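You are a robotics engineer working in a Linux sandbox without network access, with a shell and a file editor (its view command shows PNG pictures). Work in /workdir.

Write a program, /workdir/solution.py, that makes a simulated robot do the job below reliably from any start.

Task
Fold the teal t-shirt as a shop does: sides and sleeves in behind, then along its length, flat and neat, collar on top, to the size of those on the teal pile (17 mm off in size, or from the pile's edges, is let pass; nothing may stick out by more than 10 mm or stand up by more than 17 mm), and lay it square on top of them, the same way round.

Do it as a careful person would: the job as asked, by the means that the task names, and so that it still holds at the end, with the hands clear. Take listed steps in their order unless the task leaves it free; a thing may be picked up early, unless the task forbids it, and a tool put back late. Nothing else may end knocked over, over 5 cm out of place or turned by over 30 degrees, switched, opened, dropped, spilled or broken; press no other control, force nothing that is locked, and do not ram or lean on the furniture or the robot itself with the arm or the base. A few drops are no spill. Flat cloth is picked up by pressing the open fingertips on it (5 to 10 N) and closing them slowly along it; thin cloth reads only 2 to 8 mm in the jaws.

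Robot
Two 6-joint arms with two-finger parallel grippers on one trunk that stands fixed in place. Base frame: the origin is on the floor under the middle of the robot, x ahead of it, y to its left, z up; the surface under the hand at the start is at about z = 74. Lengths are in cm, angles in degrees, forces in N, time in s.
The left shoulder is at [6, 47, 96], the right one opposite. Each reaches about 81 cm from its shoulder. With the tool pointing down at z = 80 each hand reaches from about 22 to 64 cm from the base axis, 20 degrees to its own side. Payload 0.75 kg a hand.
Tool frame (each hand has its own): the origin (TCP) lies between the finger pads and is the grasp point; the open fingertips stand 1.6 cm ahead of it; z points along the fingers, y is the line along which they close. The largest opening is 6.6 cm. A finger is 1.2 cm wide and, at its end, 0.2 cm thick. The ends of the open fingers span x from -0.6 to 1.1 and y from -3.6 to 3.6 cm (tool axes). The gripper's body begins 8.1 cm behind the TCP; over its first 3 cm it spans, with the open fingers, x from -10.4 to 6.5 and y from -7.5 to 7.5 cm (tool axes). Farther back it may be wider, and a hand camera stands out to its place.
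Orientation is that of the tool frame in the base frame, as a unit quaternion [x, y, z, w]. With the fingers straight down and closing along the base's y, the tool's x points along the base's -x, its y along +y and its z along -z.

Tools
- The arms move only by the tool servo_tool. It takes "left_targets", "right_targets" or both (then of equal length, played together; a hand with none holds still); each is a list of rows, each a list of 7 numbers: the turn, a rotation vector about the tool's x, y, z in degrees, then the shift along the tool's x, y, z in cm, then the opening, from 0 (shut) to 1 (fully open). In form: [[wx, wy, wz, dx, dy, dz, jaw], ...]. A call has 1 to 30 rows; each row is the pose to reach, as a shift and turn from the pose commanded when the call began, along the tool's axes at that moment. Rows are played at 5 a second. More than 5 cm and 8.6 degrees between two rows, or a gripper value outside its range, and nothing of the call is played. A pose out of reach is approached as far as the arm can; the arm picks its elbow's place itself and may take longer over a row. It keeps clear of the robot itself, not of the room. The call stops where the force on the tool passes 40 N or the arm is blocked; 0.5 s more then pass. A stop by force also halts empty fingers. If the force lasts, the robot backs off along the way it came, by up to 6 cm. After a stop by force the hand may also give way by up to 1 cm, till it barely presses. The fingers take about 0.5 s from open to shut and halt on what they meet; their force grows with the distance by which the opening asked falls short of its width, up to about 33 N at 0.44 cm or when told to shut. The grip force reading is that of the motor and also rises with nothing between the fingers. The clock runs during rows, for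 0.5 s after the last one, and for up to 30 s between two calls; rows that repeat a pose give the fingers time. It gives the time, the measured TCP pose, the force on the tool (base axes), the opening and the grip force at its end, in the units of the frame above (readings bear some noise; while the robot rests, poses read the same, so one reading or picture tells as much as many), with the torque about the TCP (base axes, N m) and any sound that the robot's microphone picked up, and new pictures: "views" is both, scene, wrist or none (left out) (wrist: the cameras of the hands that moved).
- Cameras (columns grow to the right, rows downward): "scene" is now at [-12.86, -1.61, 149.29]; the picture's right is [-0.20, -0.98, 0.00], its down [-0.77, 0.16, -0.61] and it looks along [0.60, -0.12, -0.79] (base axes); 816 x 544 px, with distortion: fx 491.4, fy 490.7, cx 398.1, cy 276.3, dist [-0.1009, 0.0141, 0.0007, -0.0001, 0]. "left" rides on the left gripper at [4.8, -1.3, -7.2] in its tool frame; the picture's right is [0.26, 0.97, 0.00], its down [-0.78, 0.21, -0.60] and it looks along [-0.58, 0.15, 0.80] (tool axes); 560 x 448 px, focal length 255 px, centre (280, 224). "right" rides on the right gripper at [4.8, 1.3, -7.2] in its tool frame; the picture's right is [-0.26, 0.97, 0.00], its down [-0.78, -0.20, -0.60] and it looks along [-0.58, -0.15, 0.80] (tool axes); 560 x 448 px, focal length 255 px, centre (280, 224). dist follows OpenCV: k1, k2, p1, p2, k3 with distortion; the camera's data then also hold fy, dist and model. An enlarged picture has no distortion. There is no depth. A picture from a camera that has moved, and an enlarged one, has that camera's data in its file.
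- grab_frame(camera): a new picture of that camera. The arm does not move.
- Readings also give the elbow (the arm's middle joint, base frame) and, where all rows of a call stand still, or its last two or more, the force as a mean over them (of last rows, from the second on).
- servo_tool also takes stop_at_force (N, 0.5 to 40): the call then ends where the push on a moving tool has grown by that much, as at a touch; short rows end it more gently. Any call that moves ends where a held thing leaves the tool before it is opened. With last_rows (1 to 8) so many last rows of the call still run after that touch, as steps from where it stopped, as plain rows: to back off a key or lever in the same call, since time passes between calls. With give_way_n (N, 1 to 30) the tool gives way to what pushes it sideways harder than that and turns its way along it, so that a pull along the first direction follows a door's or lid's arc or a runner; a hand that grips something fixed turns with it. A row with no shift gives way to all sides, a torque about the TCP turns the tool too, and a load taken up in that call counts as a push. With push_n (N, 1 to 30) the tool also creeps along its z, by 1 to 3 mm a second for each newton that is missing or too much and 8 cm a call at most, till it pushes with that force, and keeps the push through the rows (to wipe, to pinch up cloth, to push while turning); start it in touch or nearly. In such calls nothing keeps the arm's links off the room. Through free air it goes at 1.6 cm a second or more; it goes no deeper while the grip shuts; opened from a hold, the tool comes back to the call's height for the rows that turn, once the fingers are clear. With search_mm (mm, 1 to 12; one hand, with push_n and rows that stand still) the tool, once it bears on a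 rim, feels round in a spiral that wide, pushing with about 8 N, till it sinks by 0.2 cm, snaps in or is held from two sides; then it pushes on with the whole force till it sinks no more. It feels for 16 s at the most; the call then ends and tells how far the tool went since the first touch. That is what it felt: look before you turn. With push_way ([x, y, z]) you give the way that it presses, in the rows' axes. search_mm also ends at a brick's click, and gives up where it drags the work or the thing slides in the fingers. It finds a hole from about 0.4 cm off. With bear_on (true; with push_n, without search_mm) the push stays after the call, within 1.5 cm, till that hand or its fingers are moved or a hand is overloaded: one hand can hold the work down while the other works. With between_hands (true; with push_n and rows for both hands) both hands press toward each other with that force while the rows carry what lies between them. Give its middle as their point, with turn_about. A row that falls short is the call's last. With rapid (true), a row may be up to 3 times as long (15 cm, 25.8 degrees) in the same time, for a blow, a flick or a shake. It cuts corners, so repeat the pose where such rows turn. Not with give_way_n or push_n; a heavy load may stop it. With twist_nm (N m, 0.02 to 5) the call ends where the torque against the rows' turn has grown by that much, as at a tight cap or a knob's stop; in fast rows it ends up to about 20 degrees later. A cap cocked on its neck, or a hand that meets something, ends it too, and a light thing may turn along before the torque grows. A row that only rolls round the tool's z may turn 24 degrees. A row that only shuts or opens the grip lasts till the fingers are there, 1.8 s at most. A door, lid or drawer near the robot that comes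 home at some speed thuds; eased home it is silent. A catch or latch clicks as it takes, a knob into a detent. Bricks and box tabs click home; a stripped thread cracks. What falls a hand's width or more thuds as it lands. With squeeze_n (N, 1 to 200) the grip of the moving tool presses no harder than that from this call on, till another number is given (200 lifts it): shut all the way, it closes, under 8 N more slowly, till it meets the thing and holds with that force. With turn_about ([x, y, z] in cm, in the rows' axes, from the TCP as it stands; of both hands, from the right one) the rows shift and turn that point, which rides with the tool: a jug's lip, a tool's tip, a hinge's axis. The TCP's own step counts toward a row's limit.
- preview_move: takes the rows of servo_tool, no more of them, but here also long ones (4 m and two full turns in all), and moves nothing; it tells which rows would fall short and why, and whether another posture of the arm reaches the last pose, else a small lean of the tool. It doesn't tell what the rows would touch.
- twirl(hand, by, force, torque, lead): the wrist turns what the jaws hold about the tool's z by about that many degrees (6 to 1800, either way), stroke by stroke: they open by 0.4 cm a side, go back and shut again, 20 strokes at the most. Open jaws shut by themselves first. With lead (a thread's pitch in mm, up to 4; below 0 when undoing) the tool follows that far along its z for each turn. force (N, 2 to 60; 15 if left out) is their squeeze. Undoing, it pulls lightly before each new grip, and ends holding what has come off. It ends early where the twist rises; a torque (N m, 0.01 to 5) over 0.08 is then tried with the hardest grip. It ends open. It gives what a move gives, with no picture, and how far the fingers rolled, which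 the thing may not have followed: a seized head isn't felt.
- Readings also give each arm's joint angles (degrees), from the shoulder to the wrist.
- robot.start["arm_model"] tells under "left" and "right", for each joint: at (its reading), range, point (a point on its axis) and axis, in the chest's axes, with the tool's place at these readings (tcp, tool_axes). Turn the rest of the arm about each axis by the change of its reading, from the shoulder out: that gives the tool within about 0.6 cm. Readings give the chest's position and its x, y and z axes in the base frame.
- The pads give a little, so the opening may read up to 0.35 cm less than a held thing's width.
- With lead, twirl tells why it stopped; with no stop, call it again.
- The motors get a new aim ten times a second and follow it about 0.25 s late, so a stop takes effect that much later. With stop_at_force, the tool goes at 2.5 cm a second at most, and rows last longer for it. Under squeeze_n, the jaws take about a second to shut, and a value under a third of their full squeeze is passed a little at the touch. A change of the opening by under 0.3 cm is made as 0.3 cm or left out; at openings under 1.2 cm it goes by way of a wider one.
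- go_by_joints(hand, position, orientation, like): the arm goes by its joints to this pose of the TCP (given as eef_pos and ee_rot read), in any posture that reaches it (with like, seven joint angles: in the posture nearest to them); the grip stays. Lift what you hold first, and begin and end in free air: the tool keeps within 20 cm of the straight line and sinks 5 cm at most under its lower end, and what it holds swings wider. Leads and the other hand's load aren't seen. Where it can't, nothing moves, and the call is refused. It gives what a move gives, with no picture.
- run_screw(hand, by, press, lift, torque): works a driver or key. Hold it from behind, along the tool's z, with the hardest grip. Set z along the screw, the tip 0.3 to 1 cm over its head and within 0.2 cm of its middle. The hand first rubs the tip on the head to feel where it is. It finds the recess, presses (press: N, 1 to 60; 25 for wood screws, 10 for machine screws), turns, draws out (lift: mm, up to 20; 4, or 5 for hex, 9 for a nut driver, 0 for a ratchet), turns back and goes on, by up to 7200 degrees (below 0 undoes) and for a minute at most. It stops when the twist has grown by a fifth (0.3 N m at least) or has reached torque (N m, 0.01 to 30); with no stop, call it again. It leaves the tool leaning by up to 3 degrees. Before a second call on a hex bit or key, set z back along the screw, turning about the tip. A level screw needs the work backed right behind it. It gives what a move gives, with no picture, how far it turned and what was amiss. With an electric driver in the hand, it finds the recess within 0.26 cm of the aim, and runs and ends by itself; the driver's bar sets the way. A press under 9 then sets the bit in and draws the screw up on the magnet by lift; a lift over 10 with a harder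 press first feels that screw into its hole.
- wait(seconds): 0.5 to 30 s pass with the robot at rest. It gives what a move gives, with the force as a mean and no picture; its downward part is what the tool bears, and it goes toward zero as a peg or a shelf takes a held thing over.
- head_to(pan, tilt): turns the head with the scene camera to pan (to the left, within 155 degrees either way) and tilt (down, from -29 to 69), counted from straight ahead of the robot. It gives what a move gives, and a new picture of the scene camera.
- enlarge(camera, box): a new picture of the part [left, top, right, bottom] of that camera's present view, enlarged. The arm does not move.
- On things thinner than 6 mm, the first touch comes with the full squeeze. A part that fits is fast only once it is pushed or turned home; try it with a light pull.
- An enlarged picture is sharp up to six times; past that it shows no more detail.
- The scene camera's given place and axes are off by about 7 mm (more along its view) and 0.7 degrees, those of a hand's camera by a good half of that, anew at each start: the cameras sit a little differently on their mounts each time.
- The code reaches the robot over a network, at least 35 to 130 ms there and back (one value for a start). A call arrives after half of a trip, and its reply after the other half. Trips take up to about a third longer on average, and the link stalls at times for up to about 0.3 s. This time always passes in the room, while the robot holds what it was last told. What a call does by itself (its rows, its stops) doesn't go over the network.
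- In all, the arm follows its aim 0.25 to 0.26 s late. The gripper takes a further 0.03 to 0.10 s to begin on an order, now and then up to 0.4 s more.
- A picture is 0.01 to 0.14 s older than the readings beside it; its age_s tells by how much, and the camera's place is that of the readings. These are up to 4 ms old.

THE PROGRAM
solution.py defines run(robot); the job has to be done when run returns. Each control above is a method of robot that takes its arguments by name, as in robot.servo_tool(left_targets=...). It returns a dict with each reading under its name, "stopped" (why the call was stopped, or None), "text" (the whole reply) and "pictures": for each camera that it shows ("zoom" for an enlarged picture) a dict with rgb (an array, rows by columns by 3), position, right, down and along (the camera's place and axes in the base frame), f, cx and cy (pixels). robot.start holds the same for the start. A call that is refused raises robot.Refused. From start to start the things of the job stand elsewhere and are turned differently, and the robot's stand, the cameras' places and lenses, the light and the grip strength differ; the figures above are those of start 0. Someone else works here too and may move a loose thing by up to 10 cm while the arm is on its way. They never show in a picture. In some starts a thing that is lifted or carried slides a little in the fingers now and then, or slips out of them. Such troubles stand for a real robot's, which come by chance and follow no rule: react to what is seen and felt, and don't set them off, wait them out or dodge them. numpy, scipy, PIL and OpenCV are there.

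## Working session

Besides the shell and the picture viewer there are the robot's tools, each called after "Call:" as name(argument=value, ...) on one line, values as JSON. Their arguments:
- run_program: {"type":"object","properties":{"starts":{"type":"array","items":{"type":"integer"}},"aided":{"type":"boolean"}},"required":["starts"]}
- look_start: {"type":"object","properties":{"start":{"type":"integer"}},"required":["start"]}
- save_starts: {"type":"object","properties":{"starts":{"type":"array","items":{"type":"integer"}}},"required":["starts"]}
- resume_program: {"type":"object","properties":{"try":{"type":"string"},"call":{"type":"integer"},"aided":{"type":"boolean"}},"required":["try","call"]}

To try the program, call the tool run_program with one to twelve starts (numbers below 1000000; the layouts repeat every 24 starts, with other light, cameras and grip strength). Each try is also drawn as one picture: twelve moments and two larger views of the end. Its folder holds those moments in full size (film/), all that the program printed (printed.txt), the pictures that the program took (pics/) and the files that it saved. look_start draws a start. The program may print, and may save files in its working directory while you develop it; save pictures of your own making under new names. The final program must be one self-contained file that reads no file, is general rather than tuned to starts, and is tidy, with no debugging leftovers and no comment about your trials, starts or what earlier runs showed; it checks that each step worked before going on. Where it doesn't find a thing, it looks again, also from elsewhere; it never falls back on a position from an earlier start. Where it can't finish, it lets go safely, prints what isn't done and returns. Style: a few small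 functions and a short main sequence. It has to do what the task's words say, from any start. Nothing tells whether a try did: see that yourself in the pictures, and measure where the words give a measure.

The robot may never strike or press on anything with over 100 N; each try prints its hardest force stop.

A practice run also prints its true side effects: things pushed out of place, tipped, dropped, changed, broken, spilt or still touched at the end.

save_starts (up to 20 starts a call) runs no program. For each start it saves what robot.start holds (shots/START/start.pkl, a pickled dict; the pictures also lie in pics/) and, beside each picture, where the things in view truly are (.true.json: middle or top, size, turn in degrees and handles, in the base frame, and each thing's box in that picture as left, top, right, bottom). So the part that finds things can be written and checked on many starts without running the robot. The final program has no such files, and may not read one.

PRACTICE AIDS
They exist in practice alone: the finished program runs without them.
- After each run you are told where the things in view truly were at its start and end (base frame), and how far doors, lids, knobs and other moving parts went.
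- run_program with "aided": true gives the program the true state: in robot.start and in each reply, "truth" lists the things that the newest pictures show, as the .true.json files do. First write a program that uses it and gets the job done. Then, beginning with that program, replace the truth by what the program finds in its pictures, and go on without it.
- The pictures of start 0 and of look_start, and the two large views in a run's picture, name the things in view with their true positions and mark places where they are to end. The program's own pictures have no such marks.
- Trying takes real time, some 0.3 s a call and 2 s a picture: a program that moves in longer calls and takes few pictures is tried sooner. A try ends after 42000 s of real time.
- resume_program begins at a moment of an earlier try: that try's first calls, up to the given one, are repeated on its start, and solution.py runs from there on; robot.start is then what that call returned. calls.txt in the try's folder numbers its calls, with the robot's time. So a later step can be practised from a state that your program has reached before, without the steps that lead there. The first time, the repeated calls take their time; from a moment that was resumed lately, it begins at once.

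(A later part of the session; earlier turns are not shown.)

```bash
cd /workdir && sed -n 520,900p dev/main.py
```

```text
def rectangle(outline, heading=None):
    """The middle of a folded shirt, headed as near to the heading as it lies, or else toward its collar's notch."""
    middle, _, side = cv2.minAreaRect(np.float32(outline))
    if heading is not None:
        return Frame(middle, heading + wrap(side - heading, 90))

    def notch(frame):
        ends = rim(frame.local(outline), np.arange(-7, 7.1, 0.5))
        return min(ends[:9].max(), ends[-9:].max()) - ends[10:19].min()
    return max((Frame(middle, wrap(side + 90 * k)) for k in range(4)), key=notch)


class FlatShirt:
    """How the yoke, the far sleeve and the far hem corner of a spread shirt lie."""

    def __init__(self, view, outline):
        whole, _ = match(outline, YOKE | SLEEVE, Frame((43, 41), 84), 16, 24)
        self.top, top = match(outline, YOKE, whole, 4, 9)
        self.low, low = match(outline, CORNER, whole, 16, 39)
        self.sleeve, sleeve = match(outline, SLEEVE, self.top, 7, 21)
        corner, self.cuff = self.top.local(self.low(HALF[-2])), self.sleeve(22.2, -11.5)
        tip = np.max((outline - self.cuff) @ way(self.top.heading - 80))
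        self.outline, self.face_up = outline, neckline(view, self.top) > FRONT
        self.spread = top > 0.72 and low > 0.72 and norm(corner - HALF[-2]) < 15 and corner[1] < -38.5
        self.neat = (min(top, low, sleeve) > 0.8 and abs(self.low.heading - self.top.heading) < 6.5 and tip > 2.25
                     and corner[1] < -41.9 and area(outline) > 1010 and self.top.local(outline)[:, 0].min() > -11.8)
        log("flat", self.top.origin, np.array([self.top.heading, self.low.heading, self.sleeve.heading, top, low, sleeve]), corner - HALF[-2], "face %.3f" % neckline(view, self.top), "umin %.1f tip %.2f" % (self.top.local(outline)[:, 0].min(), tip), self.spread, self.neat)


def breadth(local, side, rows):
    """How far a shape reaches out to one side at these places along it."""
    return rim(local[:, ::-1] * [1, side], rows)


class Strip:
    """The shirt with both sides folded in: its frame, which begins at the collar, its length and its shoulder width."""

    def __init__(self, outline, heading):
        frame = Frame(outline.mean(0), heading)
        for _ in range(2):
            local = frame.local(outline)
            rows = np.arange(local[:, 1].min() + 3.5, local[:, 1].max() - 4)
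            near, far = (np.polyfit(rows, side * breadth(local, side, rows), 1) for side in (-1, 1))
            slope, middle = (near + far) / 2
            frame = Frame(frame(middle, 0), frame.heading - np.degrees(np.arctan(slope)))
        top = frame.local(outline)[:, 1].max()
        self.frame = Frame(frame(0, top), frame.heading)
        self.local = local = self.frame.local(outline)
        self.width, self.length = np.polyval(far - near, top - 7), np.median(rim(-local, np.arange(-6, 7)))
        widths = np.polyval(far - near, top + local[:, 1])
        bulge = abs(local[:, 0]) - widths / 2 - 0.7 * ((local[:, 0] > 0) & (local[:, 1] > -10))
        self.neat = 15.3 < self.width < 18.6 and widths.max() < 20.5 and self.length > 41.3 and bulge.max() < 1.6
        log("strip", self.frame.origin, np.array([self.frame.heading, self.length, self.width, bulge.max()]), self.neat, breadth(local, -1, -np.arange(3, 43, 3)).round(1), breadth(local, 1, -np.arange(3, 43, 3)).round(1))

    def collar_end(self):
        """Points on the outline of the collar end, and their outward normals."""
        points = self.local[::5]
        normals = (np.roll(points, -2, 0) - np.roll(points, 2, 0))[:, ::-1] * [1, -1]
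        normals *= np.sign(np.sum(normals * (points - points.mean(0)))) / (norm(normals)[:, None] + 1e-9)
        return points[points[:, 1] > -11], normals[points[:, 1] > -11]


# ------------------------------------------------------------------- scene

class Scene:
    """The arms, the camera, and the shirt and the pile as they were last seen."""

    def __init__(self, robot, arms):
        self.arms, self.eye, self.height = arms, Eye(robot), PILE
        self.eye.calibrate(arms)
        for view in self.eye.views():
            found = sorted(pieces(teal(view))[:2], key=squareness)
            if len(found) == 2:
                self.shirt, self.pile_outline = found
                self.pile = self.home = rectangle(self.eye.raised(self.pile_outline, PILE / 2))
                dump("start", view, found, self.eye.error, self.eye.scene["position"], self.eye.reply.get("truth"), robot.start.get("truth"))
                log("home", self.home.origin, self.home.heading, self.eye.error)
                return
        raise Trouble("the shirt and the pile cannot be told apart")

    def spot_pile(self, mask, guess, square):
        """Takes note of the pile if it shows whole near the guess."""
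        for seen in outlines(mask, 360):
            outline = self.eye.raised(seen, self.height / 2)
            frame = rectangle(outline, guess.heading if self.height > PILE else None)
            log("  pile?", frame.origin, np.array([frame.heading, area(outline), squareness(outline)]))
            if area(outline) < 370 + 35 * self.height and squareness(outline) > square:
                if norm(frame.origin - guess.origin) < 15 or self.height == PILE and squareness(outline) > 0.88:
                    self.pile, self.pile_outline = frame, seen
                    return True
        return False

    def find_pile(self, guess):
        for view in self.eye.views():
            mask = teal(view)
            if (self.spot_pile(mask, guess, 0.8 if self.height == PILE else 0.68)
                    or self.spot_pile(mask & ~filled(self.shirt, 0.8), guess, 0.75)):
                return self.pile
        raise Trouble("the pile cannot be made out")

    def spot_shirt(self):
        """Takes note of the shirt if it shows beside the pile. The pile's place follows where someone else puts it."""
        for self.view in self.eye.views():
            mask, was = teal(self.view), self.pile
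            if not self.arms.holds("right") and self.spot_pile(mask, was, 0.87) and was is self.home:
                self.home = self.pile
            if norm(self.pile.origin - was.origin) > 1.5: log("PILE MOVED", self.pile.origin - was.origin)  # dev
            mask &= ~filled(self.pile_outline, 0.7)
            broad = cv2.morphologyEx(np.uint8(mask), cv2.MORPH_OPEN, np.ones((18, 18))) > 0
            for self.shirt in outlines(mask & (broad | ~filled(self.pile_outline, 3)), 120)[:1]:
                note(self)  # dev
                return True
        return False

    def look(self, height=0.3):
        """The outline of the shirt beside the pile."""
        need(self.spot_shirt(), "the shirt cannot be seen")
        return self.eye.raised(self.shirt, height)

    def look_at_both(self):
        """The outline of the pile together with the shirt that lies on it."""
        for self.view in self.eye.views():
            found = outlines(teal(self.view), 300)
            if found:
                self.shirt = min(found, key=lambda outline: norm(outline - self.pile.origin).min())
                note(self)  # dev
                return self.eye.raised(self.shirt, 0.6)
        raise Trouble("the shirt cannot be seen")

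    def take(self, grip, spots, deeper=1.0, **options):
        """Grips the shirt at each hand's (place, direction); after a miss, deeper and more firmly."""
        for force in (7, 9.5, 12):
            grip(spots, force, **options)
            spots = {h: (xy + deeper * unit(self.shirt.mean(0) - xy), closing)
                     for h, (xy, closing) in spots.items() if not self.arms.holds(h, 0.09)}
            if not spots:
                return
            log("MISS", list(spots))
            self.arms.move({h: [self.arms.shifted(h, by * UP, 0.7) for by in (0, 6)] for h in spots})
        raise Trouble("the fingers miss the cloth")

    def take_end(self, hand, score):
        """Pinches across that point of the shirt's outline which scores highest of those in the hand's reach."""
        outline = self.shirt
        within = (norm(outline - SHOULDER[hand][:2]) < 71) & (outline[:, 0] > 25.5)
        need(within.any(), "the cloth is out of reach")
        end = outline[np.where(within, score, -np.inf).argmax()]
        into = unit(outline[norm(outline - end) < 4.5].mean(0) - end)
        self.take(self.arms.pinch, {hand: (np.maximum(end + 2.6 * into, [26.5, -np.inf]), angle(into) + 90)}, 2.5)


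# -------------------------------------------------------------------- pile

ASIDE, STATION, CLEAR = Frame((42, -22), -89), Frame((38.8, -9.2), -89), np.array([44, -33])


def slide(arms, start, goal):
    """Presses the right hand's open fingertips on the bare pile and leads it to the goal; tells how far it got.

    The pile follows a turn of the wrist only while it slides, so a short way gets loops."""
    spin, gap, toward = goal.heading - start.heading, goal.origin - start.origin, angle(CLEAR - start.origin)
    far = max(start, goal, key=lambda frame: norm(frame.origin - SHOULDER["right"][:2]))
    inside = SHOULDER["right"][:2] - far.origin
    spot = far.local(far.origin + np.clip(norm(inside) - 54, 0, 6) * unit(inside))
    yaw = bearing("right", start.origin + gap / 2) - spin / 2
    loops = np.ceil(max(0, abs(spin) / 2 - norm(gap)) / 25)

    def frame(t):
        bulge = 4 * (way(toward) - way(toward + 360 * loops * t))
        return Frame(start.origin + t * gap + bulge, start.heading + t * spin)

    def waypoint(t, lag):
        return at(frame(t)(spot), PILE) + lag, tool(yaw + t * spin), 1.0

    arms.press({"right": (*within_reach("right", *waypoint(0, 0)[:2]), 1.0)}, 11)
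    lag = arms.aim["right"][0] - waypoint(0, 0)[0]
    stages = int(np.ceil((norm(gap) + 25 * loops + abs(spin) / 8) / 8))
    for stage in range(stages):
        lag -= 0.5 * np.clip(11 - arms.reply["right_ft_force"][2], -8, 8) * give("right", arms.aim["right"][0], UP)
        if not arms.move({"right": [waypoint((stage + k / 4) / stages, lag) for k in (1, 2, 3, 4)]}, step=2.6):
            break
    arms.move({"right": [arms.shifted("right", by * UP) for by in (2, 7)]})
    arms.park("right")
    return frame((stage + 1) / stages)


def slide_pile(scene, goal, cm, degrees):
    """Slides the bare pile to within so much of the goal."""
    for left in range(6, -1, -1):
        pile = scene.find_pile(scene.pile)
        gap, spin = goal.origin - pile.origin, wrap(goal.heading - pile.heading)
        log("pile", pile.origin, round(pile.heading, 1), "off", gap, round(spin, 1))
        if norm(gap) < cm and abs(spin) < degrees:
            return
        need(left, "the pile does not slide")
        spin *= 1.15 * (abs(spin) > degrees / 2)
        scene.pile = slide(scene.arms, pile, Frame(goal.origin + 0.3 * unit(gap), pile.heading + spin))


PUSHES = np.array([(hand, face, ahead, curve) for hand in (-1, 1) for face in (0, 90, 180, 270)
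                   for ahead in (2.5, 4, 6, 8, 10, 12, 15, 18, 22) for curve in (-2.7, -2.2, -1.1, 0, 1.1, 2.2, 2.7)
                   if face % 180 or abs(curve) < 2.5]).T


def pushed(middle, heading, push, t, back=0.0):
    """The pile's middle and heading part way through a push, and the fingertips' place; places are complex numbers.

    A push is the hand's side, the direction on the pile, the length, and the turn for each centimetre."""
    _, face, ahead, curve = push
    depth = np.where(face % 180, WIDTH, LENGTH) / 2 + 0.4 - 0.8 * np.cos(np.radians(face))
    lever = np.where(face % 180, 1.75, 2.15) * curve
    half_way, now = (np.exp(1j * np.radians(heading + face + k * t * ahead * curve)) for k in (0.5, 1))
    middle = middle + t * ahead * half_way
    return middle, heading + t * ahead * curve, middle - now * (depth + back + 1j * lever)


def possible(middle, heading):
    """Which pushes keep the pile on the free table, and let the hand lean away from the shirt on it."""
    fine = True
    for t, back in ((0, 3), (0, 0), (0.5, 0), (1, 0)):
        there, turned, tips = pushed(middle, heading, PUSHES, t, back)
        toward, axis = np.exp(1j * np.radians(turned + PUSHES[1])), np.exp(1j * np.radians(turned))
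        out = (tips - 6 - 47j * PUSHES[0]) / toward
        wrist = out - np.clip(out.real, 4 - 2 * back, 11) - 1j * np.clip(out.imag, -4.2, 4.2)
        fine &= (abs(wrist) < REACH - 0.4) & (tips.real > 26.5 + (3 - back) * np.maximum(toward.real, 0))
        fine &= (there.real - 11.4 * abs(axis.real) - 9.4 * abs(axis.imag) > 23.5) & (there.imag > -48) | (t == 0)
    return fine


def plan_push(pile, goal):
    """The first of the fewest pushes that bring the pile near the goal, if any do.

    It aims a little toward the clear middle, where the pile can be pushed from every side."""
    aim = complex(*goal.origin + min(0.16 * norm(CLEAR - goal.origin), 1.8) * unit(CLEAR - goal.origin))

    def cost(middle, heading):
        return np.maximum(abs(middle - aim), 1) + 0.25 * np.maximum(abs(heading - goal.heading) - 11, 0)

    middle, heading, first = np.array([complex(*pile.origin)]), np.array([pile.heading]), None
    best = cost(middle, heading)[0] - 0.3, None
    for count in range(5):
        origin, choice = np.nonzero(possible(middle[:, None], heading[:, None]))
        middle, heading, _ = pushed(middle[origin], heading[origin], PUSHES[:, choice], 1)
        first, costs = first[origin] if count else choice, cost(middle, heading) + 2.2 * count
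        order = np.argsort(costs)
        cells = np.round(np.c_[middle.real / 3, middle.imag / 3, heading / 12][order]) @ [1e4, 1e2, 1]
        keep = order[np.sort(np.unique(cells, return_index=True)[1])[:400]]
        if len(keep) and costs[keep[0]] < best[0]:
            best = costs[keep[0]], PUSHES[:, first[keep[0]]]
        middle, heading, first = middle[keep], heading[keep], first[keep]
    return best[1]


def pushing_pose(hand, xy, toward, facing):
    """A waypoint for a push low on the pile: both fingertips square to it, the wrist well behind them."""
    best = np.clip(3 * (xy[0] - 26) / max(way(toward)[0], 0.1), 0, 18)
    lean, roll = (a.ravel() for a in np.meshgrid(np.arange(-36, 37, 2), np.arange(-24, 25)))
    wrist = xy + (HAND + TIP) * np.sin(np.radians(np.c_[-lean, roll * way(lean)[0]])) @ [way(toward), way(toward + 90)]
    short = np.maximum(norm(wrist - SHOULDER[hand][:2]) - REACH + 0.4, 0)
    k = np.argmin(abs(lean - best) + 12 * np.maximum(min(best, 10) - lean, 0) + 3 * abs(roll) + 100 * short)
    R = tilted(tilted(tool(toward + facing), toward + 180, lean[k]), toward + 90, roll[k])
    height = np.interp(norm(xy - SHOULDER[hand][:2]), (30, 50), (1.0, 0.1))
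    return at(xy, height + 2.8 * abs(R[2, 1]) + 0.6 * abs(R[2, 0])), R, 0.85


def push_pile(arms, pile, push):
    """Makes the push with open fingers, and tells where the pile should then lie."""
    hand = "left" if push[0] > 0 else "right"
    stages = [pushed(complex(*pile.origin), pile.heading, push, t, back)
              for t, back in ((0, 3.5), (0, 1.5), *((t, 0) for t in np.linspace(0, 1, 6)), (1, 2.5))]
    tips = [(np.array([tip.real, tip.imag]), heading + push[1]) for _, heading, tip in stages]
    facing = 180 * (abs(wrap(tips[5][1] - bearing(hand, tips[5][0]))) > 90)
    path = [pushing_pose(hand, xy, toward, facing) for xy, toward in tips]
    p, R, jaw = path[0]
    arms.move({hand: [(p + 18 * UP, R, jaw), (p + 10 * UP, R, jaw)]}, step=FAST)
    whole = arms.move({hand: path[:2]}, step=3) and arms.move({hand: path[2:-1]}, step=2.6)
    arms.move({hand: [path[-1] if whole else arms.shifted(hand, 0)]})
    arms.park(hand)
    middle, heading, _ = stages[-1 if whole else 4]
    return Frame((middle.real, middle.imag), heading)


def push_pile_home(scene):
    """Pushes the pile back to its place by its sides, so that the shirt on it is not touched."""
    for left in range(12, -1, -1):
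        pile, home = scene.find_pile(scene.pile), scene.home
        off = max(norm(pile.origin - home.origin) / 2.8, abs(pile.heading - home.heading) / 18)
        push = plan_push(pile, home) if off > 1 and left else None
        log("pile", pile.origin, round(pile.heading, 1), "off %.2f" % off, push)
        verdict(scene, None)  # dev
        if push is None:
            return need(off < 1.5, "the pile is not back in its place")
        scene.pile = push_pile(scene.arms, pile, push)
        log("expect", scene.pile.origin, round(scene.pile.heading, 1))


# --------------------------------------------------------------- spreading

RIGHT_END, LEFT_END, PATIENCE = (31, 10), (52, 50), 1200


def let_go(arms):
    """Clears the hands away; the last one to hold the shirt puts it down on the table."""
    for hand in sorted(("right", "left"), key=arms.holds):
        xy = (42, 28) if hand == "left" else (38, 12)
        if list(filter(arms.holds, SIDE)) == [hand] and arms.aim[hand][0][2] > TABLE + 10:
            arms.move({hand: [(at(xy, 9), tool(bearing(hand, xy)), 0)]})
        if norm(arms.place(hand) - PARK[hand][:2]) > 5:
            arms.release(hand)


def drag(arms, start, end):
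    """Lets the shirt hang from the left hand over the start and lays it out from there to the end."""
    top = at(start, 54), tool(bearing("left", start), 45), 0
    low = end - 8 * unit(np.subtract(end, start))
    arms.carry({"left": [arms.shifted("left", 12 * UP), top, top]})
    arms.carry({"left": [(at(low, 6), tool(bearing("left", low), 10), 0),
                         (at(end, 2.5), tool(bearing("left", end)), 0)]})


def lay(arms, top, end, span, heights, shake=True):
    """Lets the shirt hang taut between both hands and lays it down toward the robot, its other face up.

    Top and end are the right hand's x and y, and the direction to the left hand.
    The shirt hangs at the first of the heights, and the laying begins at the second."""
    top, end = np.array(top, float), np.array(end, float)
    yaw = {h: arms.yaw(h) - angle(arms.place("left") - arms.place("right")) for h in SIDE}
    log("span", span, arms.apart())

    def pose(hand, t, z):
        *right, line = top + t * (end - top)
        xy = right + span * way(line) * (hand == "left")
        return at(xy, z), upright(hand, xy, yaw[hand] + line, line + 90, 18), 0

    arms.carry({h: [arms.shifted(h, 10 * UP)] + 2 * [pose(h, 0, heights[0])] for h in SIDE})
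    if shake:
        arms.carry({h: [arms.shifted(h, z * UP) for z in 2 * (-9, -9, 1, 1) + (0,)] for h in SIDE}, 14)
    arms.carry({h: [pose(h, t, z) for t, z in ((0.04, heights[1]), (0.86, 4.5), (1, 1.5))] for h in SIDE}, 3.6)


def draw_out(scene):
    """Draws the shirt out on the table, with what the left hand holds toward the right, and lets go."""
    drag(scene.arms, (62, 50), RIGHT_END)
    scene.arms.release("left")


def take_tail(scene):
    """Takes the end that trailed when the shirt was drawn out."""
    scene.take_end("left", norm(scene.look() - RIGHT_END))


def far_corner(outline, toward):
    """A score for the corner that stands out farthest in a direction."""
    sharp = norm(outline - uniform_filter1d(outline, 8 * SCALE, axis=0, mode="wrap"))
    return outline @ way(toward) + 7 * sharp - 30 * (outline[:, 0] < outline[:, 0].mean() + 3)


def hem_corner(outline, guess):
    """A score for a hem corner of a shirt that was laid down by the wrong two ends; the guess is a direction."""
    if match(outline, OTHER_YOKE | OTHER_SLEEVE, Frame((48, 13), -41), 11, 15)[1] > 0.85:
        return outline @ way(120)
    if match(outline, HEM, Frame((15.5, 23), 180), 10, 12)[1] > 0.78 and area(outline) > 880:
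        return far_corner(outline, 35)
    return far_corner(outline, guess) if abs(guess) < 90 else outline @ way(guess)


def take_sleeve(scene):
    """Takes with the left hand what is most likely a sleeve, once the pile is out of the way."""
    crowded = scene.pile is scene.home or norm(scene.pile.origin - ASIDE.origin) > 6
    if scene.height > PILE or not scene.spot_shirt():
        scene.height = PILE
        scene.take(scene.arms.pinch, {"left": (scene.pile(-2, -7), 0)}, floor=PILE + 0.6)
    elif area(scene.shirt) > 560 and not crowded:
        return scene.take_end("left", far_corner(scene.shirt, 25))
    else:
        scene.take_end("left", -norm(scene.shirt - SHOULDER["left"][:2]))
    draw_out(scene)
    scene.look()
    slide_pile(scene, ASIDE, 2.5, 8)
    take_tail(scene)
```

```bash
cd /workdir && sed -n 900,1200p dev/main.py; cat dev/t_loop.txt; cat dev/build.py; cat dev/widths.py dev/widths2.py
```

```text
    take_tail(scene)


def take_other_end(scene):
    """Lays the shirt out from the left hand; the right takes its tail if it is as long as from sleeve to hem corner."""
    drag(scene.arms, (33, -3), LEFT_END)
    length = norm(scene.look() - LEFT_END)
    log("length", length.max())
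    if length.max() > 45:
        scene.take_end("right", length)
    return scene.arms.holds("right")


def lay_slantwise(scene):
    """Lays the shirt down by its two ends; gives its yoke if they were a sleeve and the opposite hem corner."""
    arms = scene.arms
    lay(arms, (62, -1, 90), (29, 0, 86), np.clip(49.5, arms.apart() + 1.5, arms.apart() + 4), (44, 36))
    arms.release("left")
    yoke, share = match(scene.look(), YOKE | SLEEVE, Frame((50, 37), 41), 11, 12)
    log("diag", yoke.origin, np.array([yoke.heading, share]))
    return yoke if yoke.heading > 30 and share > (0.78 if yoke.heading > 35 else 0.86) else None


def turn_over(scene, yoke, hem=None):
    """Takes the shirt by its far shoulder and, unless that is held, the hem corner; lays it on its other face."""
    arms, spots = scene.arms, {"left": (yoke(12, -4.8), yoke.heading - 90)}
    if hem and not arms.holds("right", 0.09):
        spots["right"] = hem(14.3, -41.5), hem.heading - 90
    scene.take(arms.pinch, spots)
    lay(arms, (65, -3, 73), (27.5, 2, 81), np.clip(38.3, arms.apart() + 0.5, arms.apart() + 5), (42, 39))
    arms.release(*SIDE)


def spread(scene):
    """Hangs the shirt by one end after another till it opens, and lays it flat with its collar to the left."""
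    take_sleeve(scene)
    for guess in cycle((-110, -110, 25, -110, 130)):
        yoke = take_other_end(scene) and lay_slantwise(scene)
        if yoke:
            return turn_over(scene, yoke)
        need(scene.arms.reply["time"] < PATIENCE, "the shirt does not open")
        let_go(scene.arms)
        scene.take_end("left", hem_corner(scene.look(), guess))
        draw_out(scene)
        take_tail(scene)


# ----------------------------------------------------------------- folding

def fold_over(arms, goals, toward, lean, floor):
    """Carries what each hand holds over an arch to its (place, spin, height of the arch)."""
    paths = {h: [] for h in goals}
    for h, (goal, spin, arch) in goals.items():
        for degrees in (40, 90, 135, 180):
            t = (1 - way(degrees)[0]) / 2
            xy = arms.place(h) + (goal - arms.place(h)) * t
            height = max(2.5 * (degrees < 90), arch * way(degrees)[1] + (floor + 0.6) * t)
            paths[h].append((at(xy, height), upright(h, xy, arms.yaw(h) + spin * t, toward, lean * t), 0))
    arms.carry(paths, 2.8)
    arms.settle(*goals)


def fold_first_side(scene, shirt):
    """Hangs the shirt by the line of its fold, so that the side falls in behind, and lays it face down."""
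    arms, top, low, span = scene.arms, shirt.top, shirt.low, 39.3
    scene.take(arms.gather, {"right": (low(13.5, -41.6), low.heading - 90)})
    scene.take(arms.pinch, {"left": (top(8, -3.9), top.heading - 90)})
    lay(arms, (64.5, 0, 74), (26, -2, 78.5), span, (41, 36), shake=False)
    skew = wrap(arms.closing["right"] - low.heading + 90)
    fold_over(arms, {"right": (arms.place("left") - span * way(94.2), 2 * skew, 4.5)}, 0, 10, 0.6)
    arms.release(*SIDE, toward={"left": 180, "right": 0})


def second_fold(shirt):
    """The line of the second fold. It makes the strip narrowest at the shoulders, which spread when they are carried."""
    body, rows = Frame(shirt.top.origin, angle(shirt.top.origin - shirt.low(0, -43.5))), np.arange(-40, -7)
    first = np.polyfit(rows, -breadth(body.local(shirt.outline), -1, rows), 1)
    shoulder, hem = (body(max(np.polyval(first, v) + WIDTH - less, 7), v) for v, less in ((-8, 2.5), (-40, 1.3)))
    log("first fold", np.polyval(first, [-8, -40]), breadth(body.local(shirt.outline), -1, rows[::3]).round(1))
    return Frame(shoulder, angle(shoulder - hem))


def take_second_side(arms, shirt):
    """Takes the far hem corner and cuff, and tells whether it did. There is one try, as a miss rumples the sleeve."""
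    arms.gather({"right": (shirt.low(14, -41.6), shirt.low.heading - 90),
                 "left": (shirt.cuff, second_fold(shirt).heading - 90)}, 7)
    if not all(arms.holds(h, 0.09) for h in SIDE):
        log("MISS cuff")
        arms.release("left")
    return arms.holds("left")


def fold_second_side(scene, shirt):
    """Folds the held side and its sleeve over, and gives the strip that is left."""
    arms, line, goals = scene.arms, second_fold(shirt), {}
    for h, beyond in (("left", 0.7), ("right", -0.5)):
        u, v = line.local(arms.place(h))
        spin = np.clip(2 * wrap(line.heading - 90 - arms.closing[h]), -90, 90)
        goals[h] = line(-u - beyond, v), spin, min(u + 1, 7.5)
    close_up(scene, line(0, -12), "held", 1.0)  # dev
    fold_over(arms, goals, line.heading + 90, 25, 1.0)
    arms.release(*SIDE, toward=dict.fromkeys(SIDE, line.heading + 90))
    strip = Strip(scene.look(0.6), line.heading)
    close_up(scene, strip.frame(0, -21), "strip", 1.35)  # dev
    need(strip.neat, "the second side is not folded neatly")
    return strip


def fold_sides(scene):
    """Folds both sides and sleeves in behind. A shirt that lies face down, or is badly folded, is turned over first."""
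    folded = False
    for _ in range(11):
        outline = scene.look()
        shirt = FlatShirt(scene.view, outline)
        need(shirt.spread, "the shirt does not lie flat")
        if shirt.face_up:
            fold_first_side(scene, shirt)
        elif folded and shirt.neat and take_second_side(scene.arms, shirt):
            return fold_second_side(scene, shirt)
        else:
            turn_over(scene, shirt.top, shirt.low)
        folded = shirt.face_up
    raise Trouble("the first side is not folded neatly")


# ----------------------------------------------------------- onto the pile

OVERHANG = 36.4


def line_up(scene, strip):
    """Slides the strip under open fingertips into line with the station, and the pile up to its hem."""
    arms, start = scene.arms, strip.frame
    goal, poses, paths = Frame(STATION(0.3, -17 - strip.length), STATION.heading + 180), {}, {}
    spots = {"left": (0, -3.6), "right": (0, 5 - strip.length)}
    for h, spot in spots.items():
        farthest = max(start(spot), goal(spot), key=lambda xy: norm(xy - SHOULDER[h][:2]))
        R, _ = pinch_pose(h, farthest, start.heading - 90)
        poses[h] = at(start(spot), 0.25 + 1.1 * norm(R[:2, 2])), R, 0.5
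    arms.press(poses, 7)
    for h, spot in spots.items():
        by = np.append(goal(spot) - start(spot), 0)
        lag = give(h, poses[h][0], 5 * unit(by)) + np.append(0.2 * SIDE[h] * way(goal.heading), 0)
        R = turn(UP, goal.heading - start.heading) @ poses[h][1]
        paths[h] = [(arms.aim[h][0] + by + then, R, 0.5) for then in (lag, 2 * UP, 7 * UP)]
    arms.move({h: path[:1] for h, path in paths.items()}, step=2)
    arms.move({h: path[1:] for h, path in paths.items()})
    arms.park(*SIDE)
    strip = Strip(scene.look(0.6), goal.heading)
    need(strip.length > 40.5 and norm(strip.frame.origin - goal.origin) < 4, "the shirt does not slide")
    slide_pile(scene, STATION, 1.2, 3.5)
    close_up(scene, scene.pile(0, -10), "station", 1.3)  # dev
    return strip


def take_edges(scene, frame, spots, leans, floor, least=0.09):
    """Gathers both side edges of the strip, each at its hand's (distance from the middle, place along it).

    If the left hand holds less than the least thickness, it tries again with its sweeping finger lower."""
    arms = scene.arms
    spots = {h: (frame(SIDE[h] * (u - 2.7), v), frame.heading - 90 * SIDE[h]) for h, (u, v) in spots.items()}
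    for tilt in (-1, 2, 5):
        scene.take(arms.gather, spots, tilt=tilt, floor=floor, facing=-90, leans=leans)
        log("held at", {h: frame.local(scene.arms.pose(h)[0][:2]) for h in SIDE})
        if arms.holds("left", least):
            return
        arms.release("left", toward={"left": frame.heading - 90})
        spots = {"left": spots["left"]}
    raise Trouble("the fingers get only the sleeve")


def draw_hem_onto_pile(scene, strip):
    """Draws the hem end so far onto the pile that the rest, folded over, will just cover it."""
    arms, pile, frame, back = scene.arms, scene.pile, strip.frame, scene.pile.heading + 180
    edge = {h: np.median(breadth(strip.local, side, np.arange(2, 6) - strip.length)) for h, side in SIDE.items()}
    take_edges(scene, frame, {h: (edge[h], 2.6 - strip.length) for h in SIDE}, dict.fromkeys(SIDE, 16), 0)
    held, end = {h: arms.aim[h][1] for h in SIDE}, strip.length - OVERHANG - 2.6

    def paths(*stops):
        return {h: [(at(Frame(xy, heading)(side * (edge[h] - 1.9), 0), PILE + height),
                     tilted(turn(UP, wrap(heading - frame.heading)) @ held[h], heading - 90 * side, 10), 0)
                    for xy, heading, height in stops] for h, side in SIDE.items()}

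    arms.carry(paths((frame(0, 0.6 - strip.length), frame.heading, 5), (pile(0, -11), back, 6),
                     (pile(0, end - 8), back, 4.5)), 2.6)
    tail, rows = Frame(pile.origin, back).local(scene.look_at_both()), np.arange(25, 34)
    off = np.median(breadth(tail, 1, rows) - breadth(tail, -1, rows)) / 2
    back += np.clip(np.degrees(off / (21 + end)), -6, 6)
    log("tail off", off)
    arms.carry(paths((pile(0, end - 4.5), back, 3.2), (pile(0, end), back, 1.6)), 2.2)
    arms.settle(*SIDE)
    arms.release(*SIDE, toward={h: back - 90 * side for h, side in SIDE.items()})


def side_hold(out, side, pitch, roll):
    """A hand at the side edge of a strip: fingers pitched down and inward, and rolled as the held end turns over."""
    return tilted(tool(out - 90), out, 90 - pitch) @ turn(UP, -side * roll)


def fold_collar_over(scene, strip):
    """Takes both shoulders and folds the collar half over the hem half, face up."""
    arms, pile, back, half = scene.arms, scene.pile, scene.pile.heading + 180, strip.width / 2 - 0.15
    outline = scene.look_at_both()
    close_up(scene, pile(0, -12), "drawn", 1.3)  # dev
    local = Frame(pile.origin, back).local(outline)
    yoke, share = refit(outline, Frame(pile(0, -rim(local, np.arange(-7, 8)).max()), back), *strip.collar_end())
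    log("yoke", pile.local(yoke.origin), yoke.heading - back, share.mean())
    need(share.mean() > 0.7 and norm(pile.local(yoke.origin) + [0, OVERHANG]) < 4.5, "the hem is not on the pile")
    depths, ends = np.arange(6.25, 9.1, 0.25), {"left": 12.5, "right": 11.9}
    far = {"left": [norm(pile(1.2 - half, ends["left"] - v) - SHOULDER["left"][:2]) > 74.4 for v in depths[:-1]],
           "right": [norm(yoke(-half, -v) - SHOULDER["right"][:2]) > 71.3 for v in depths[:-1]]}
    depth = {h: depths[sum(far[h])] for h in SIDE}
    log("depth", depth)
    take_edges(scene, yoke, {h: (half, -depth[h]) for h in SIDE}, {"left": 0, "right": 26}, 0.2, least=0.26)

    def pose(h, ahead, height, inset, pitch, lean, roll):
        side = SIDE[h]
        R = tilted(side_hold(back - 90 * side, side, pitch + lean / 2 * (side > 0), roll), back, lean * (side < 0))
        return at(pile(side * (inset - half), ahead), PILE + height), R, 0

    def path(h):
        start, end, short = depth[h] - OVERHANG, ends[h] - depth[h], 11 * (h == "right")
        return [pose(h, start + 1.5, 2, 2.1, 78, 0, 20), pose(h, start + 5, 7, 1.8, 66, 0, 60),
                pose(h, start + 12, 10, 1.5, 60, 5, 95), pose(h, -10, 11, 1.3, 58, 12, 125),
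                pose(h, -2, 9.5, 1.2, 60, 22, 150 - short / 2),
                pose(h, end - 1.5, 5.5, 1.1, 64, 30, 170 - short), pose(h, end, 2.4, 1.1, 66, 34, 180 - short)]

    arms.carry({h: path(h) for h in SIDE}, 2.5)
    scene.height = LADEN
    arms.settle(*SIDE)
    arms.release(*SIDE, toward={h: back - 90 * side for h, side in SIDE.items()}, stroke=2.6)


def pat_flat(scene):
    """Presses flat the corners of the fold and the places where the sleeves lie."""
    arms, pile = scene.arms, scene.pile
    for spot in ((6.6, -9.3), (-6.6, -9.3), (-5, -3.5), (5.5, -3.5), (-5.5, 2), (5.5, 2)):
        R, _ = pinch_pose("right", pile(spot), pile.heading - 90)
        arms.press({"right": (at(pile(spot), PILE + 1.2), R, 0.4)}, 9)
        arms.move({"right": [arms.shifted("right", 6 * UP)]})
        height_now(scene, spot)  # dev
    arms.park("right")


def check_result(scene):
    """Makes sure that the shirt covers the pile, collar over collar, with nothing hanging out."""
    eye, pile = scene.eye, scene.pile
    low, high = pile.local(scene.look_at_both()), pile.local(eye.raised(scene.shirt, 6.3))
    collar = max(neckline(scene.view, lambda p: eye.raised(pile(p * [side, 1] + [u, high[:, 1].max() - 0.3]), -6.2))
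                 for side in (-1, 1) for u in np.arange(-1.5, 1.6, 0.5))
    verdict(scene, None)  # dev
    log("check", low[:, 0].max() - high[:, 0].min(), np.ptp(high[:, 1]), collar)
    need(low[:, 0].max() - high[:, 0].min() < 22 and np.ptp(high[:, 1]) < 25.5, "the shirt sticks out over the pile")
    need(collar > FRONT, "its collar does not lie over those of the pile")


# -------------------------------------------------------------------- main

def fold_shirt(scene):
    """Tries from the start till the shirt lies folded on the pile; tells whether it does."""
    for _ in range(20):
        try:
            spread(scene)
            strip = line_up(scene, fold_sides(scene))
            draw_hem_onto_pile(scene, strip)
            fold_collar_over(scene, strip)
            verdict(scene, None)  # dev
            pat_flat(scene)
            check_result(scene)
            return True
        except (Trouble, scene.arms.robot.Refused) as trouble:
            log("TROUBLE", trouble)
            print(f"Letting go: {trouble}.")
            let_go(scene.arms)
        if scene.arms.reply["time"] > PATIENCE:
            break
    return False


def run(robot):
    arms = Arms(robot)
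    try:
        arms.park(*SIDE)
        scene = Scene(robot, arms)
        print("The shirt lies folded on the pile." if fold_shirt(scene) else "Not done: the shirt is not folded.")
        top_view(scene)  # dev
        if scene.height > PILE:
            push_pile_home(scene)
        else:
            slide_pile(scene, scene.home, 2.5, 17)
        top_view(scene)  # dev
    except (Trouble, robot.Refused) as trouble:
        let_go(arms)
        print(f"Not done: {trouble}.")


def restore(robot, tag):
    arms = Arms(robot)
    for h in SIDE:
        arms.aim[h] = np.array(PARK[h], float), tool(bearing(h, PARK[h])), 1
    scene = Scene.__new__(Scene)
    scene.arms, scene.eye, scene.height = arms, Eye(robot), PILE
    scene.eye.error = error = pickle.load(open(f'/workdir/tmp/cal_{tag}.pkl', 'rb'))
    for h, offset in (("left", error[6:9]), ("right", error[9:])):
        arms.offset[h] = offset * [1, 1, 0]
        arms.aim[h] = arms.shifted(h, arms.offset[h])
    view = next(scene.eye.views())
    found = sorted(pieces(teal(view))[:2], key=lambda o: -o[:, 1].mean())
    scene.shirt, scene.pile_outline = found
    scene.pile = rectangle(scene.eye.raised(scene.pile_outline, PILE / 2))
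    scene.home = Frame((45, -30), 0)
    return scene


def run(robot):
    scene = restore(robot, '140')
    outline = scene.look()
    shirt = FlatShirt(scene.view, outline)
    try:
        if take_second_side(scene.arms, shirt):
            scene.arms.release("left")
        turn_over(scene, shirt.top, shirt.low)
        strip = line_up(scene, fold_sides(scene))
        draw_hem_onto_pile(scene, strip)
        fold_collar_over(scene, strip)
        verdict(scene, None)
        pat_flat(scene)
        check_result(scene)
        top_view(scene)
    except Trouble as t:
        log('TROUBLE', t)
import sys,re
s=open('/workdir/dev/main.py').read()
if sys.argv[1:]==['final']:
    out=[l for l in s.split('\n') if not l.strip().startswith(('log(','dump(')) and not l.endswith('# dev')]
    s='\n'.join(out).replace(' or overdue(scene)','').replace(' or V["lenient"]','')
else:
    a=open('/workdir/dev/aids.txt').read().replace('exec(VARIANTS)',open('/workdir/dev/variants.txt').read())
    s=s.replace('class Trouble(',a+'\n\nclass Trouble(',1)
open('/workdir/solution.py','w').write(s); compile(s,'s','exec')
"""width profiles of the finished packets from the view that looks most nearly along them, with the bare pile for comparison"""
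import sys,glob,json,cv2,numpy as np
sys.path.insert(0,'/workdir/dev')
import final_037 as P
from final_037 import Frame,project,teal,norm
np.set_printoptions(suppress=True,precision=1,linewidth=200)
xy=P.to_table(np.stack(np.meshgrid(np.arange(1360),np.arange(740)),-1))
def top(f,z):
    cam={k:np.array(x) for k,x in json.load(open(f[:-3]+'json')).items()}
    if cam['f']>700 or abs(cam['right'][0])>.05: return None
    p=project(cam,np.dstack([xy,xy[...,0]*0+z])).astype('f4'); return cv2.remap(cv2.imread(f),p[...,0],p[...,1],cv2.INTER_LINEAR)[...,::-1].copy(),cam['position']
rows=np.arange(-9,9.1,2); T=[]
def prof(v,o,c,z,name):
    F=P.rectangle(o,P.angle(o.mean(0)-c[:2])); loc=F.local(o); w=P.breadth(loc,1,rows)+P.breadth(loc,-1,rows); skew=P.wrap(F.heading-P.angle(o.mean(0)-c[:2]))
    print(f'{name} skew {skew:4.0f} box {np.ptp(loc[:,0]):.1f} x {np.ptp(loc[:,1]):.1f} widths',w)
    u,w=np.meshgrid(np.arange(-13,13,.1),np.arange(16,-16,-.1)); p=P.to_map(F(np.dstack([u,w]))).astype('f4'); t=cv2.remap(v,p[...,0],p[...,1],cv2.INTER_CUBIC)[...,::-1].copy()
    cv2.rectangle(t,(130-94,0),(130+94,319),(0,0,255),1); cv2.putText(t,f'{name} {skew:.0f}',(3,14),0,.5,(0,0,255)); T.append(t)
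for d in sys.argv[1:]:
    fs=sorted(glob.glob(d+'/pics/*_zoom.png'))
    for f in fs:
        r=top(f,77)
        if r:
            os_=sorted(P.pieces(teal(r[0]))[:2],key=P.squareness); prof(r[0],os_[-1],r[1],77,d[-3:]+' pile'); break
    r=top(fs[-1],80); prof(r[0],P.outlines(teal(r[0]),200)[0],r[1],80,d[-3:]+' end ')
T+=[T[0]*0]*(-len(T)%8); cv2.imwrite('/workdir/tmp/a.png',np.vstack([np.hstack(T[i:i+8]) for i in range(0,len(T),8)]))
"""width profiles from the dev close-ups of finished packets"""
import sys,glob,pickle,re,cv2,numpy as np
sys.path.insert(0,'/workdir/dev')
import final_037 as P
from final_037 import Frame,project,teal,norm
np.set_printoptions(suppress=True,precision=1,linewidth=200)
xy=P.to_table(np.stack(np.meshgrid(np.arange(1360),np.arange(740)),-1)); rows=np.arange(-9,9.1,2)
for d in sys.argv[1:]:
    best=None
    for f in sorted(glob.glob(d+'/*z_laid.pkl'))[1:]:
        cam,t,po,ph,ft=pickle.load(open(f,'rb')); c=np.array(cam['position'])
        if not t: continue
        h=P.angle(np.array(t['neck'][:2])-t['centre'][:2]); skew=P.wrap(h-P.angle(np.array(t['centre'][:2])-c[:2]))
        if best is None or abs(skew)<abs(best[0]): best=skew,f,cam,t,h
    if not best: continue
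    skew,f,cam,t,h=best; p=project(cam,np.dstack([xy,xy[...,0]*0+80])).astype('f4'); v=cv2.remap(cv2.imread(f[:-3]+'png'),p[...,0],p[...,1],cv2.INTER_LINEAR)[...,::-1].copy()
    o=P.outlines(teal(v),200)[0]; F=P.rectangle(o,h); loc=F.local(o); L=open(d+'/log.txt').read()
    s=re.findall(r'\] strip \[[^]]*\] \[([^]]*)\] \w+ \[([^]]*)\] \[([^]]*)\]',L)[-1]; w=np.array(s[1].split(),float)+np.array(s[2].split(),float)
    print(d[-12:],'skew %3.0f'%skew,'strip',s[0].split()[2],'at shoulder %.1f'%w[1],'max %.1f'%np.ptp(loc[:,0]),P.breadth(loc,1,rows)+P.breadth(loc,-1,rows),'top',t['top_z'])
```

```bash
cd /workdir && diff dev/main_037.py dev/main.py
```

```text
541c541,542
<         corner = self.top.local(self.low(HALF[-2]))
---
>         corner, self.cuff = self.top.local(self.low(HALF[-2])), self.sleeve(22.2, -11.5)
>         tip = np.max((outline - self.cuff) @ way(self.top.heading - 80))
544,546c545,547
<         self.neat = (min(top, low, sleeve) > 0.8 and abs(self.low.heading - self.top.heading) < 6.5
<                      and corner[1] < -41.9 and area(outline) > 1040 and self.top.local(outline)[:, 0].min() > -12.5)
<         log("flat", self.top.origin, np.array([self.top.heading, self.low.heading, self.sleeve.heading, top, low, sleeve]), corner - HALF[-2], "face %.3f" % neckline(view, self.top), "umin %.1f" % self.top.local(outline)[:, 0].min(), self.spread, self.neat)
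---
>         self.neat = (min(top, low, sleeve) > 0.8 and abs(self.low.heading - self.top.heading) < 6.5 and tip > 2.25
>                      and corner[1] < -41.9 and area(outline) > 1010 and self.top.local(outline)[:, 0].min() > -11.8)
>         log("flat", self.top.origin, np.array([self.top.heading, self.low.heading, self.sleeve.heading, top, low, sleeve]), corner - HALF[-2], "face %.3f" % neckline(view, self.top), "umin %.1f tip %.2f" % (self.top.local(outline)[:, 0].min(), tip), self.spread, self.neat)
555c556
<     """The shirt with both sides folded in: its frame, which begins at the collar, and its size."""
---
>     """The shirt with both sides folded in: its frame, which begins at the collar, its length and its shoulder width."""
562,564c563,567
<             (b, near), (c, far) = (np.polyfit(rows, side * breadth(local, side, rows), 1) for side in (-1, 1))
<             frame = Frame(frame((near + far) / 2, 0), frame.heading - np.degrees(np.arctan((b + c) / 2)))
<         self.frame = Frame(frame(0, frame.local(outline)[:, 1].max()), frame.heading)
---
>             near, far = (np.polyfit(rows, side * breadth(local, side, rows), 1) for side in (-1, 1))
>             slope, middle = (near + far) / 2
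>             frame = Frame(frame(middle, 0), frame.heading - np.degrees(np.arctan(slope)))
>         top = frame.local(outline)[:, 1].max()
>         self.frame = Frame(frame(0, top), frame.heading)
566,568c569,572
<         self.width, self.length = far - near, np.median(rim(-local, np.arange(-6, 7)))
<         bulge = abs(local[:, 0]) - self.width / 2 - 0.7 * ((local[:, 0] > 0) & (local[:, 1] > -10))
<         self.neat = 17 < self.width < 20.2 and self.length > 41.3 and bulge.max() < 1.6
---
>         self.width, self.length = np.polyval(far - near, top - 7), np.median(rim(-local, np.arange(-6, 7)))
>         widths = np.polyval(far - near, top + local[:, 1])
>         bulge = abs(local[:, 0]) - widths / 2 - 0.7 * ((local[:, 0] > 0) & (local[:, 1] > -10))
>         self.neat = 15.3 < self.width < 18.6 and widths.max() < 20.5 and self.length > 41.3 and bulge.max() < 1.6
916c920
<     return yoke if share > 0.86 and yoke.heading > 30 else None
---
>     return yoke if yoke.heading > 30 and share > (0.78 if yoke.heading > 35 else 0.86) else None
922c926,928
<     scene.take(arms.pinch, dict(spots, right=(hem(14.3, -41.5), hem.heading - 90)) if hem else spots)
---
>     if hem and not arms.holds("right", 0.09):
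>         spots["right"] = hem(14.3, -41.5), hem.heading - 90
>     scene.take(arms.pinch, spots)
960c966
<     scene.take(arms.pinch, {"left": (top(8.9, -3.9), top.heading - 90)})
---
>     scene.take(arms.pinch, {"left": (top(8, -3.9), top.heading - 90)})
963c969
<     fold_over(arms, {"right": (arms.place("left") - span * way(93.5), 2 * skew, 4.5)}, 0, 10, 0.6)
---
>     fold_over(arms, {"right": (arms.place("left") - span * way(94.2), 2 * skew, 4.5)}, 0, 10, 0.6)
967,970c973,975
< def fold_second_side(scene, shirt):
<     """Folds the far hem corner and sleeve over a line that lies the pile's width from the first fold."""
<     arms, low, sleeve = scene.arms, shirt.low, shirt.sleeve
<     body, rows = Frame(shirt.top.origin, angle(shirt.top.origin - low(0, -43.5))), np.arange(-40, -7)
---
> def second_fold(shirt):
>     """The line of the second fold. It makes the strip narrowest at the shoulders, which spread when they are carried."""
>     body, rows = Frame(shirt.top.origin, angle(shirt.top.origin - shirt.low(0, -43.5))), np.arange(-40, -7)
972,973c977
<     shoulder, hem = (body(max(np.polyval(first, v) + WIDTH - 0.8, least), v) for v, least in ((-8, 8.3), (-40, 7)))
<     line = Frame(shoulder, angle(shoulder - hem))
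---
>     shoulder, hem = (body(max(np.polyval(first, v) + WIDTH - less, 7), v) for v, less in ((-8, 2.5), (-40, 1.3)))
975,977c979,994
<     scene.take(arms.gather, {"right": (low(14, -41.6), low.heading - 90),
<                              "left": (sleeve(22.2, -11.5), line.heading - 90)})
<     goals = {}
---
>     return Frame(shoulder, angle(shoulder - hem))
> 
> 
> def take_second_side(arms, shirt):
>     """Takes the far hem corner and cuff, and tells whether it did. There is one try, as a miss rumples the sleeve."""
>     arms.gather({"right": (shirt.low(14, -41.6), shirt.low.heading - 90),
>                  "left": (shirt.cuff, second_fold(shirt).heading - 90)}, 7)
>     if not all(arms.holds(h, 0.09) for h in SIDE):
>         log("MISS cuff")
>         arms.release("left")
>     return arms.holds("left")
> 
> 
> def fold_second_side(scene, shirt):
>     """Folds the held side and its sleeve over, and gives the strip that is left."""
>     arms, line, goals = scene.arms, second_fold(shirt), {}
984d1000
<     wrist_left(scene)  # dev
986c1002,1005
<     return line.heading
---
>     strip = Strip(scene.look(0.6), line.heading)
>     close_up(scene, strip.frame(0, -21), "strip", 1.35)  # dev
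>     need(strip.neat, "the second side is not folded neatly")
>     return strip
992c1011
<     for left in range(6, -1, -1):
---
>     for _ in range(11):
996,1000c1015
<         if folded and shirt.neat and not shirt.face_up:
<             break
<         need(left, "the first side is not folded neatly")
<         folded = shirt.face_up
<         if folded:
---
>         if shirt.face_up:
1001a1017,1018
>         elif folded and shirt.neat and take_second_side(scene.arms, shirt):
>             return fold_second_side(scene, shirt)
1004,1008c1021,1022
<     heading = fold_second_side(scene, shirt)
<     strip = Strip(scene.look(0.6), heading)
<     close_up(scene, strip.frame(0, -21), "strip", 1.35)  # dev
<     need(strip.neat, "the second side is not folded neatly")
<     return strip
---
>         folded = shirt.face_up
>     raise Trouble("the first side is not folded neatly")
1041,1042c1055,1059
< def take_edges(scene, frame, spots, leans, floor):
<     """Gathers both side edges of the strip, each at its hand's (distance from the middle, place along it)."""
---
> def take_edges(scene, frame, spots, leans, floor, least=0.09):
>     """Gathers both side edges of the strip, each at its hand's (distance from the middle, place along it).
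> 
>     If the left hand holds less than the least thickness, it tries again with its sweeping finger lower."""
>     arms = scene.arms
1044,1045c1061,1068
<     scene.take(scene.arms.gather, spots, tilt=-1, floor=floor, facing=-90, leans=leans)
<     log("held at", {h: frame.local(scene.arms.pose(h)[0][:2]) for h in SIDE})
---
>     for tilt in (-1, 2, 5):
>         scene.take(arms.gather, spots, tilt=tilt, floor=floor, facing=-90, leans=leans)
>         log("held at", {h: frame.local(scene.arms.pose(h)[0][:2]) for h in SIDE})
>         if arms.holds("left", least):
>             return
>         arms.release("left", toward={"left": frame.heading - 90})
>         spots = {"left": spots["left"]}
>     raise Trouble("the fingers get only the sleeve")
1090c1113
<     take_edges(scene, yoke, {h: (half, -depth[h]) for h in SIDE}, {"left": 0, "right": 26}, 0.2)
---
>     take_edges(scene, yoke, {h: (half, -depth[h]) for h in SIDE}, {"left": 0, "right": 26}, 0.2, least=0.26)
1113c1136
<     for spot in ((7, -9.3), (-7, -9.3), (-5.5, -3.5), (6, -3.5), (-6, 2)):
---
>     for spot in ((6.6, -9.3), (-6.6, -9.3), (-5, -3.5), (5.5, -3.5), (-5.5, 2), (5.5, 2)):
```

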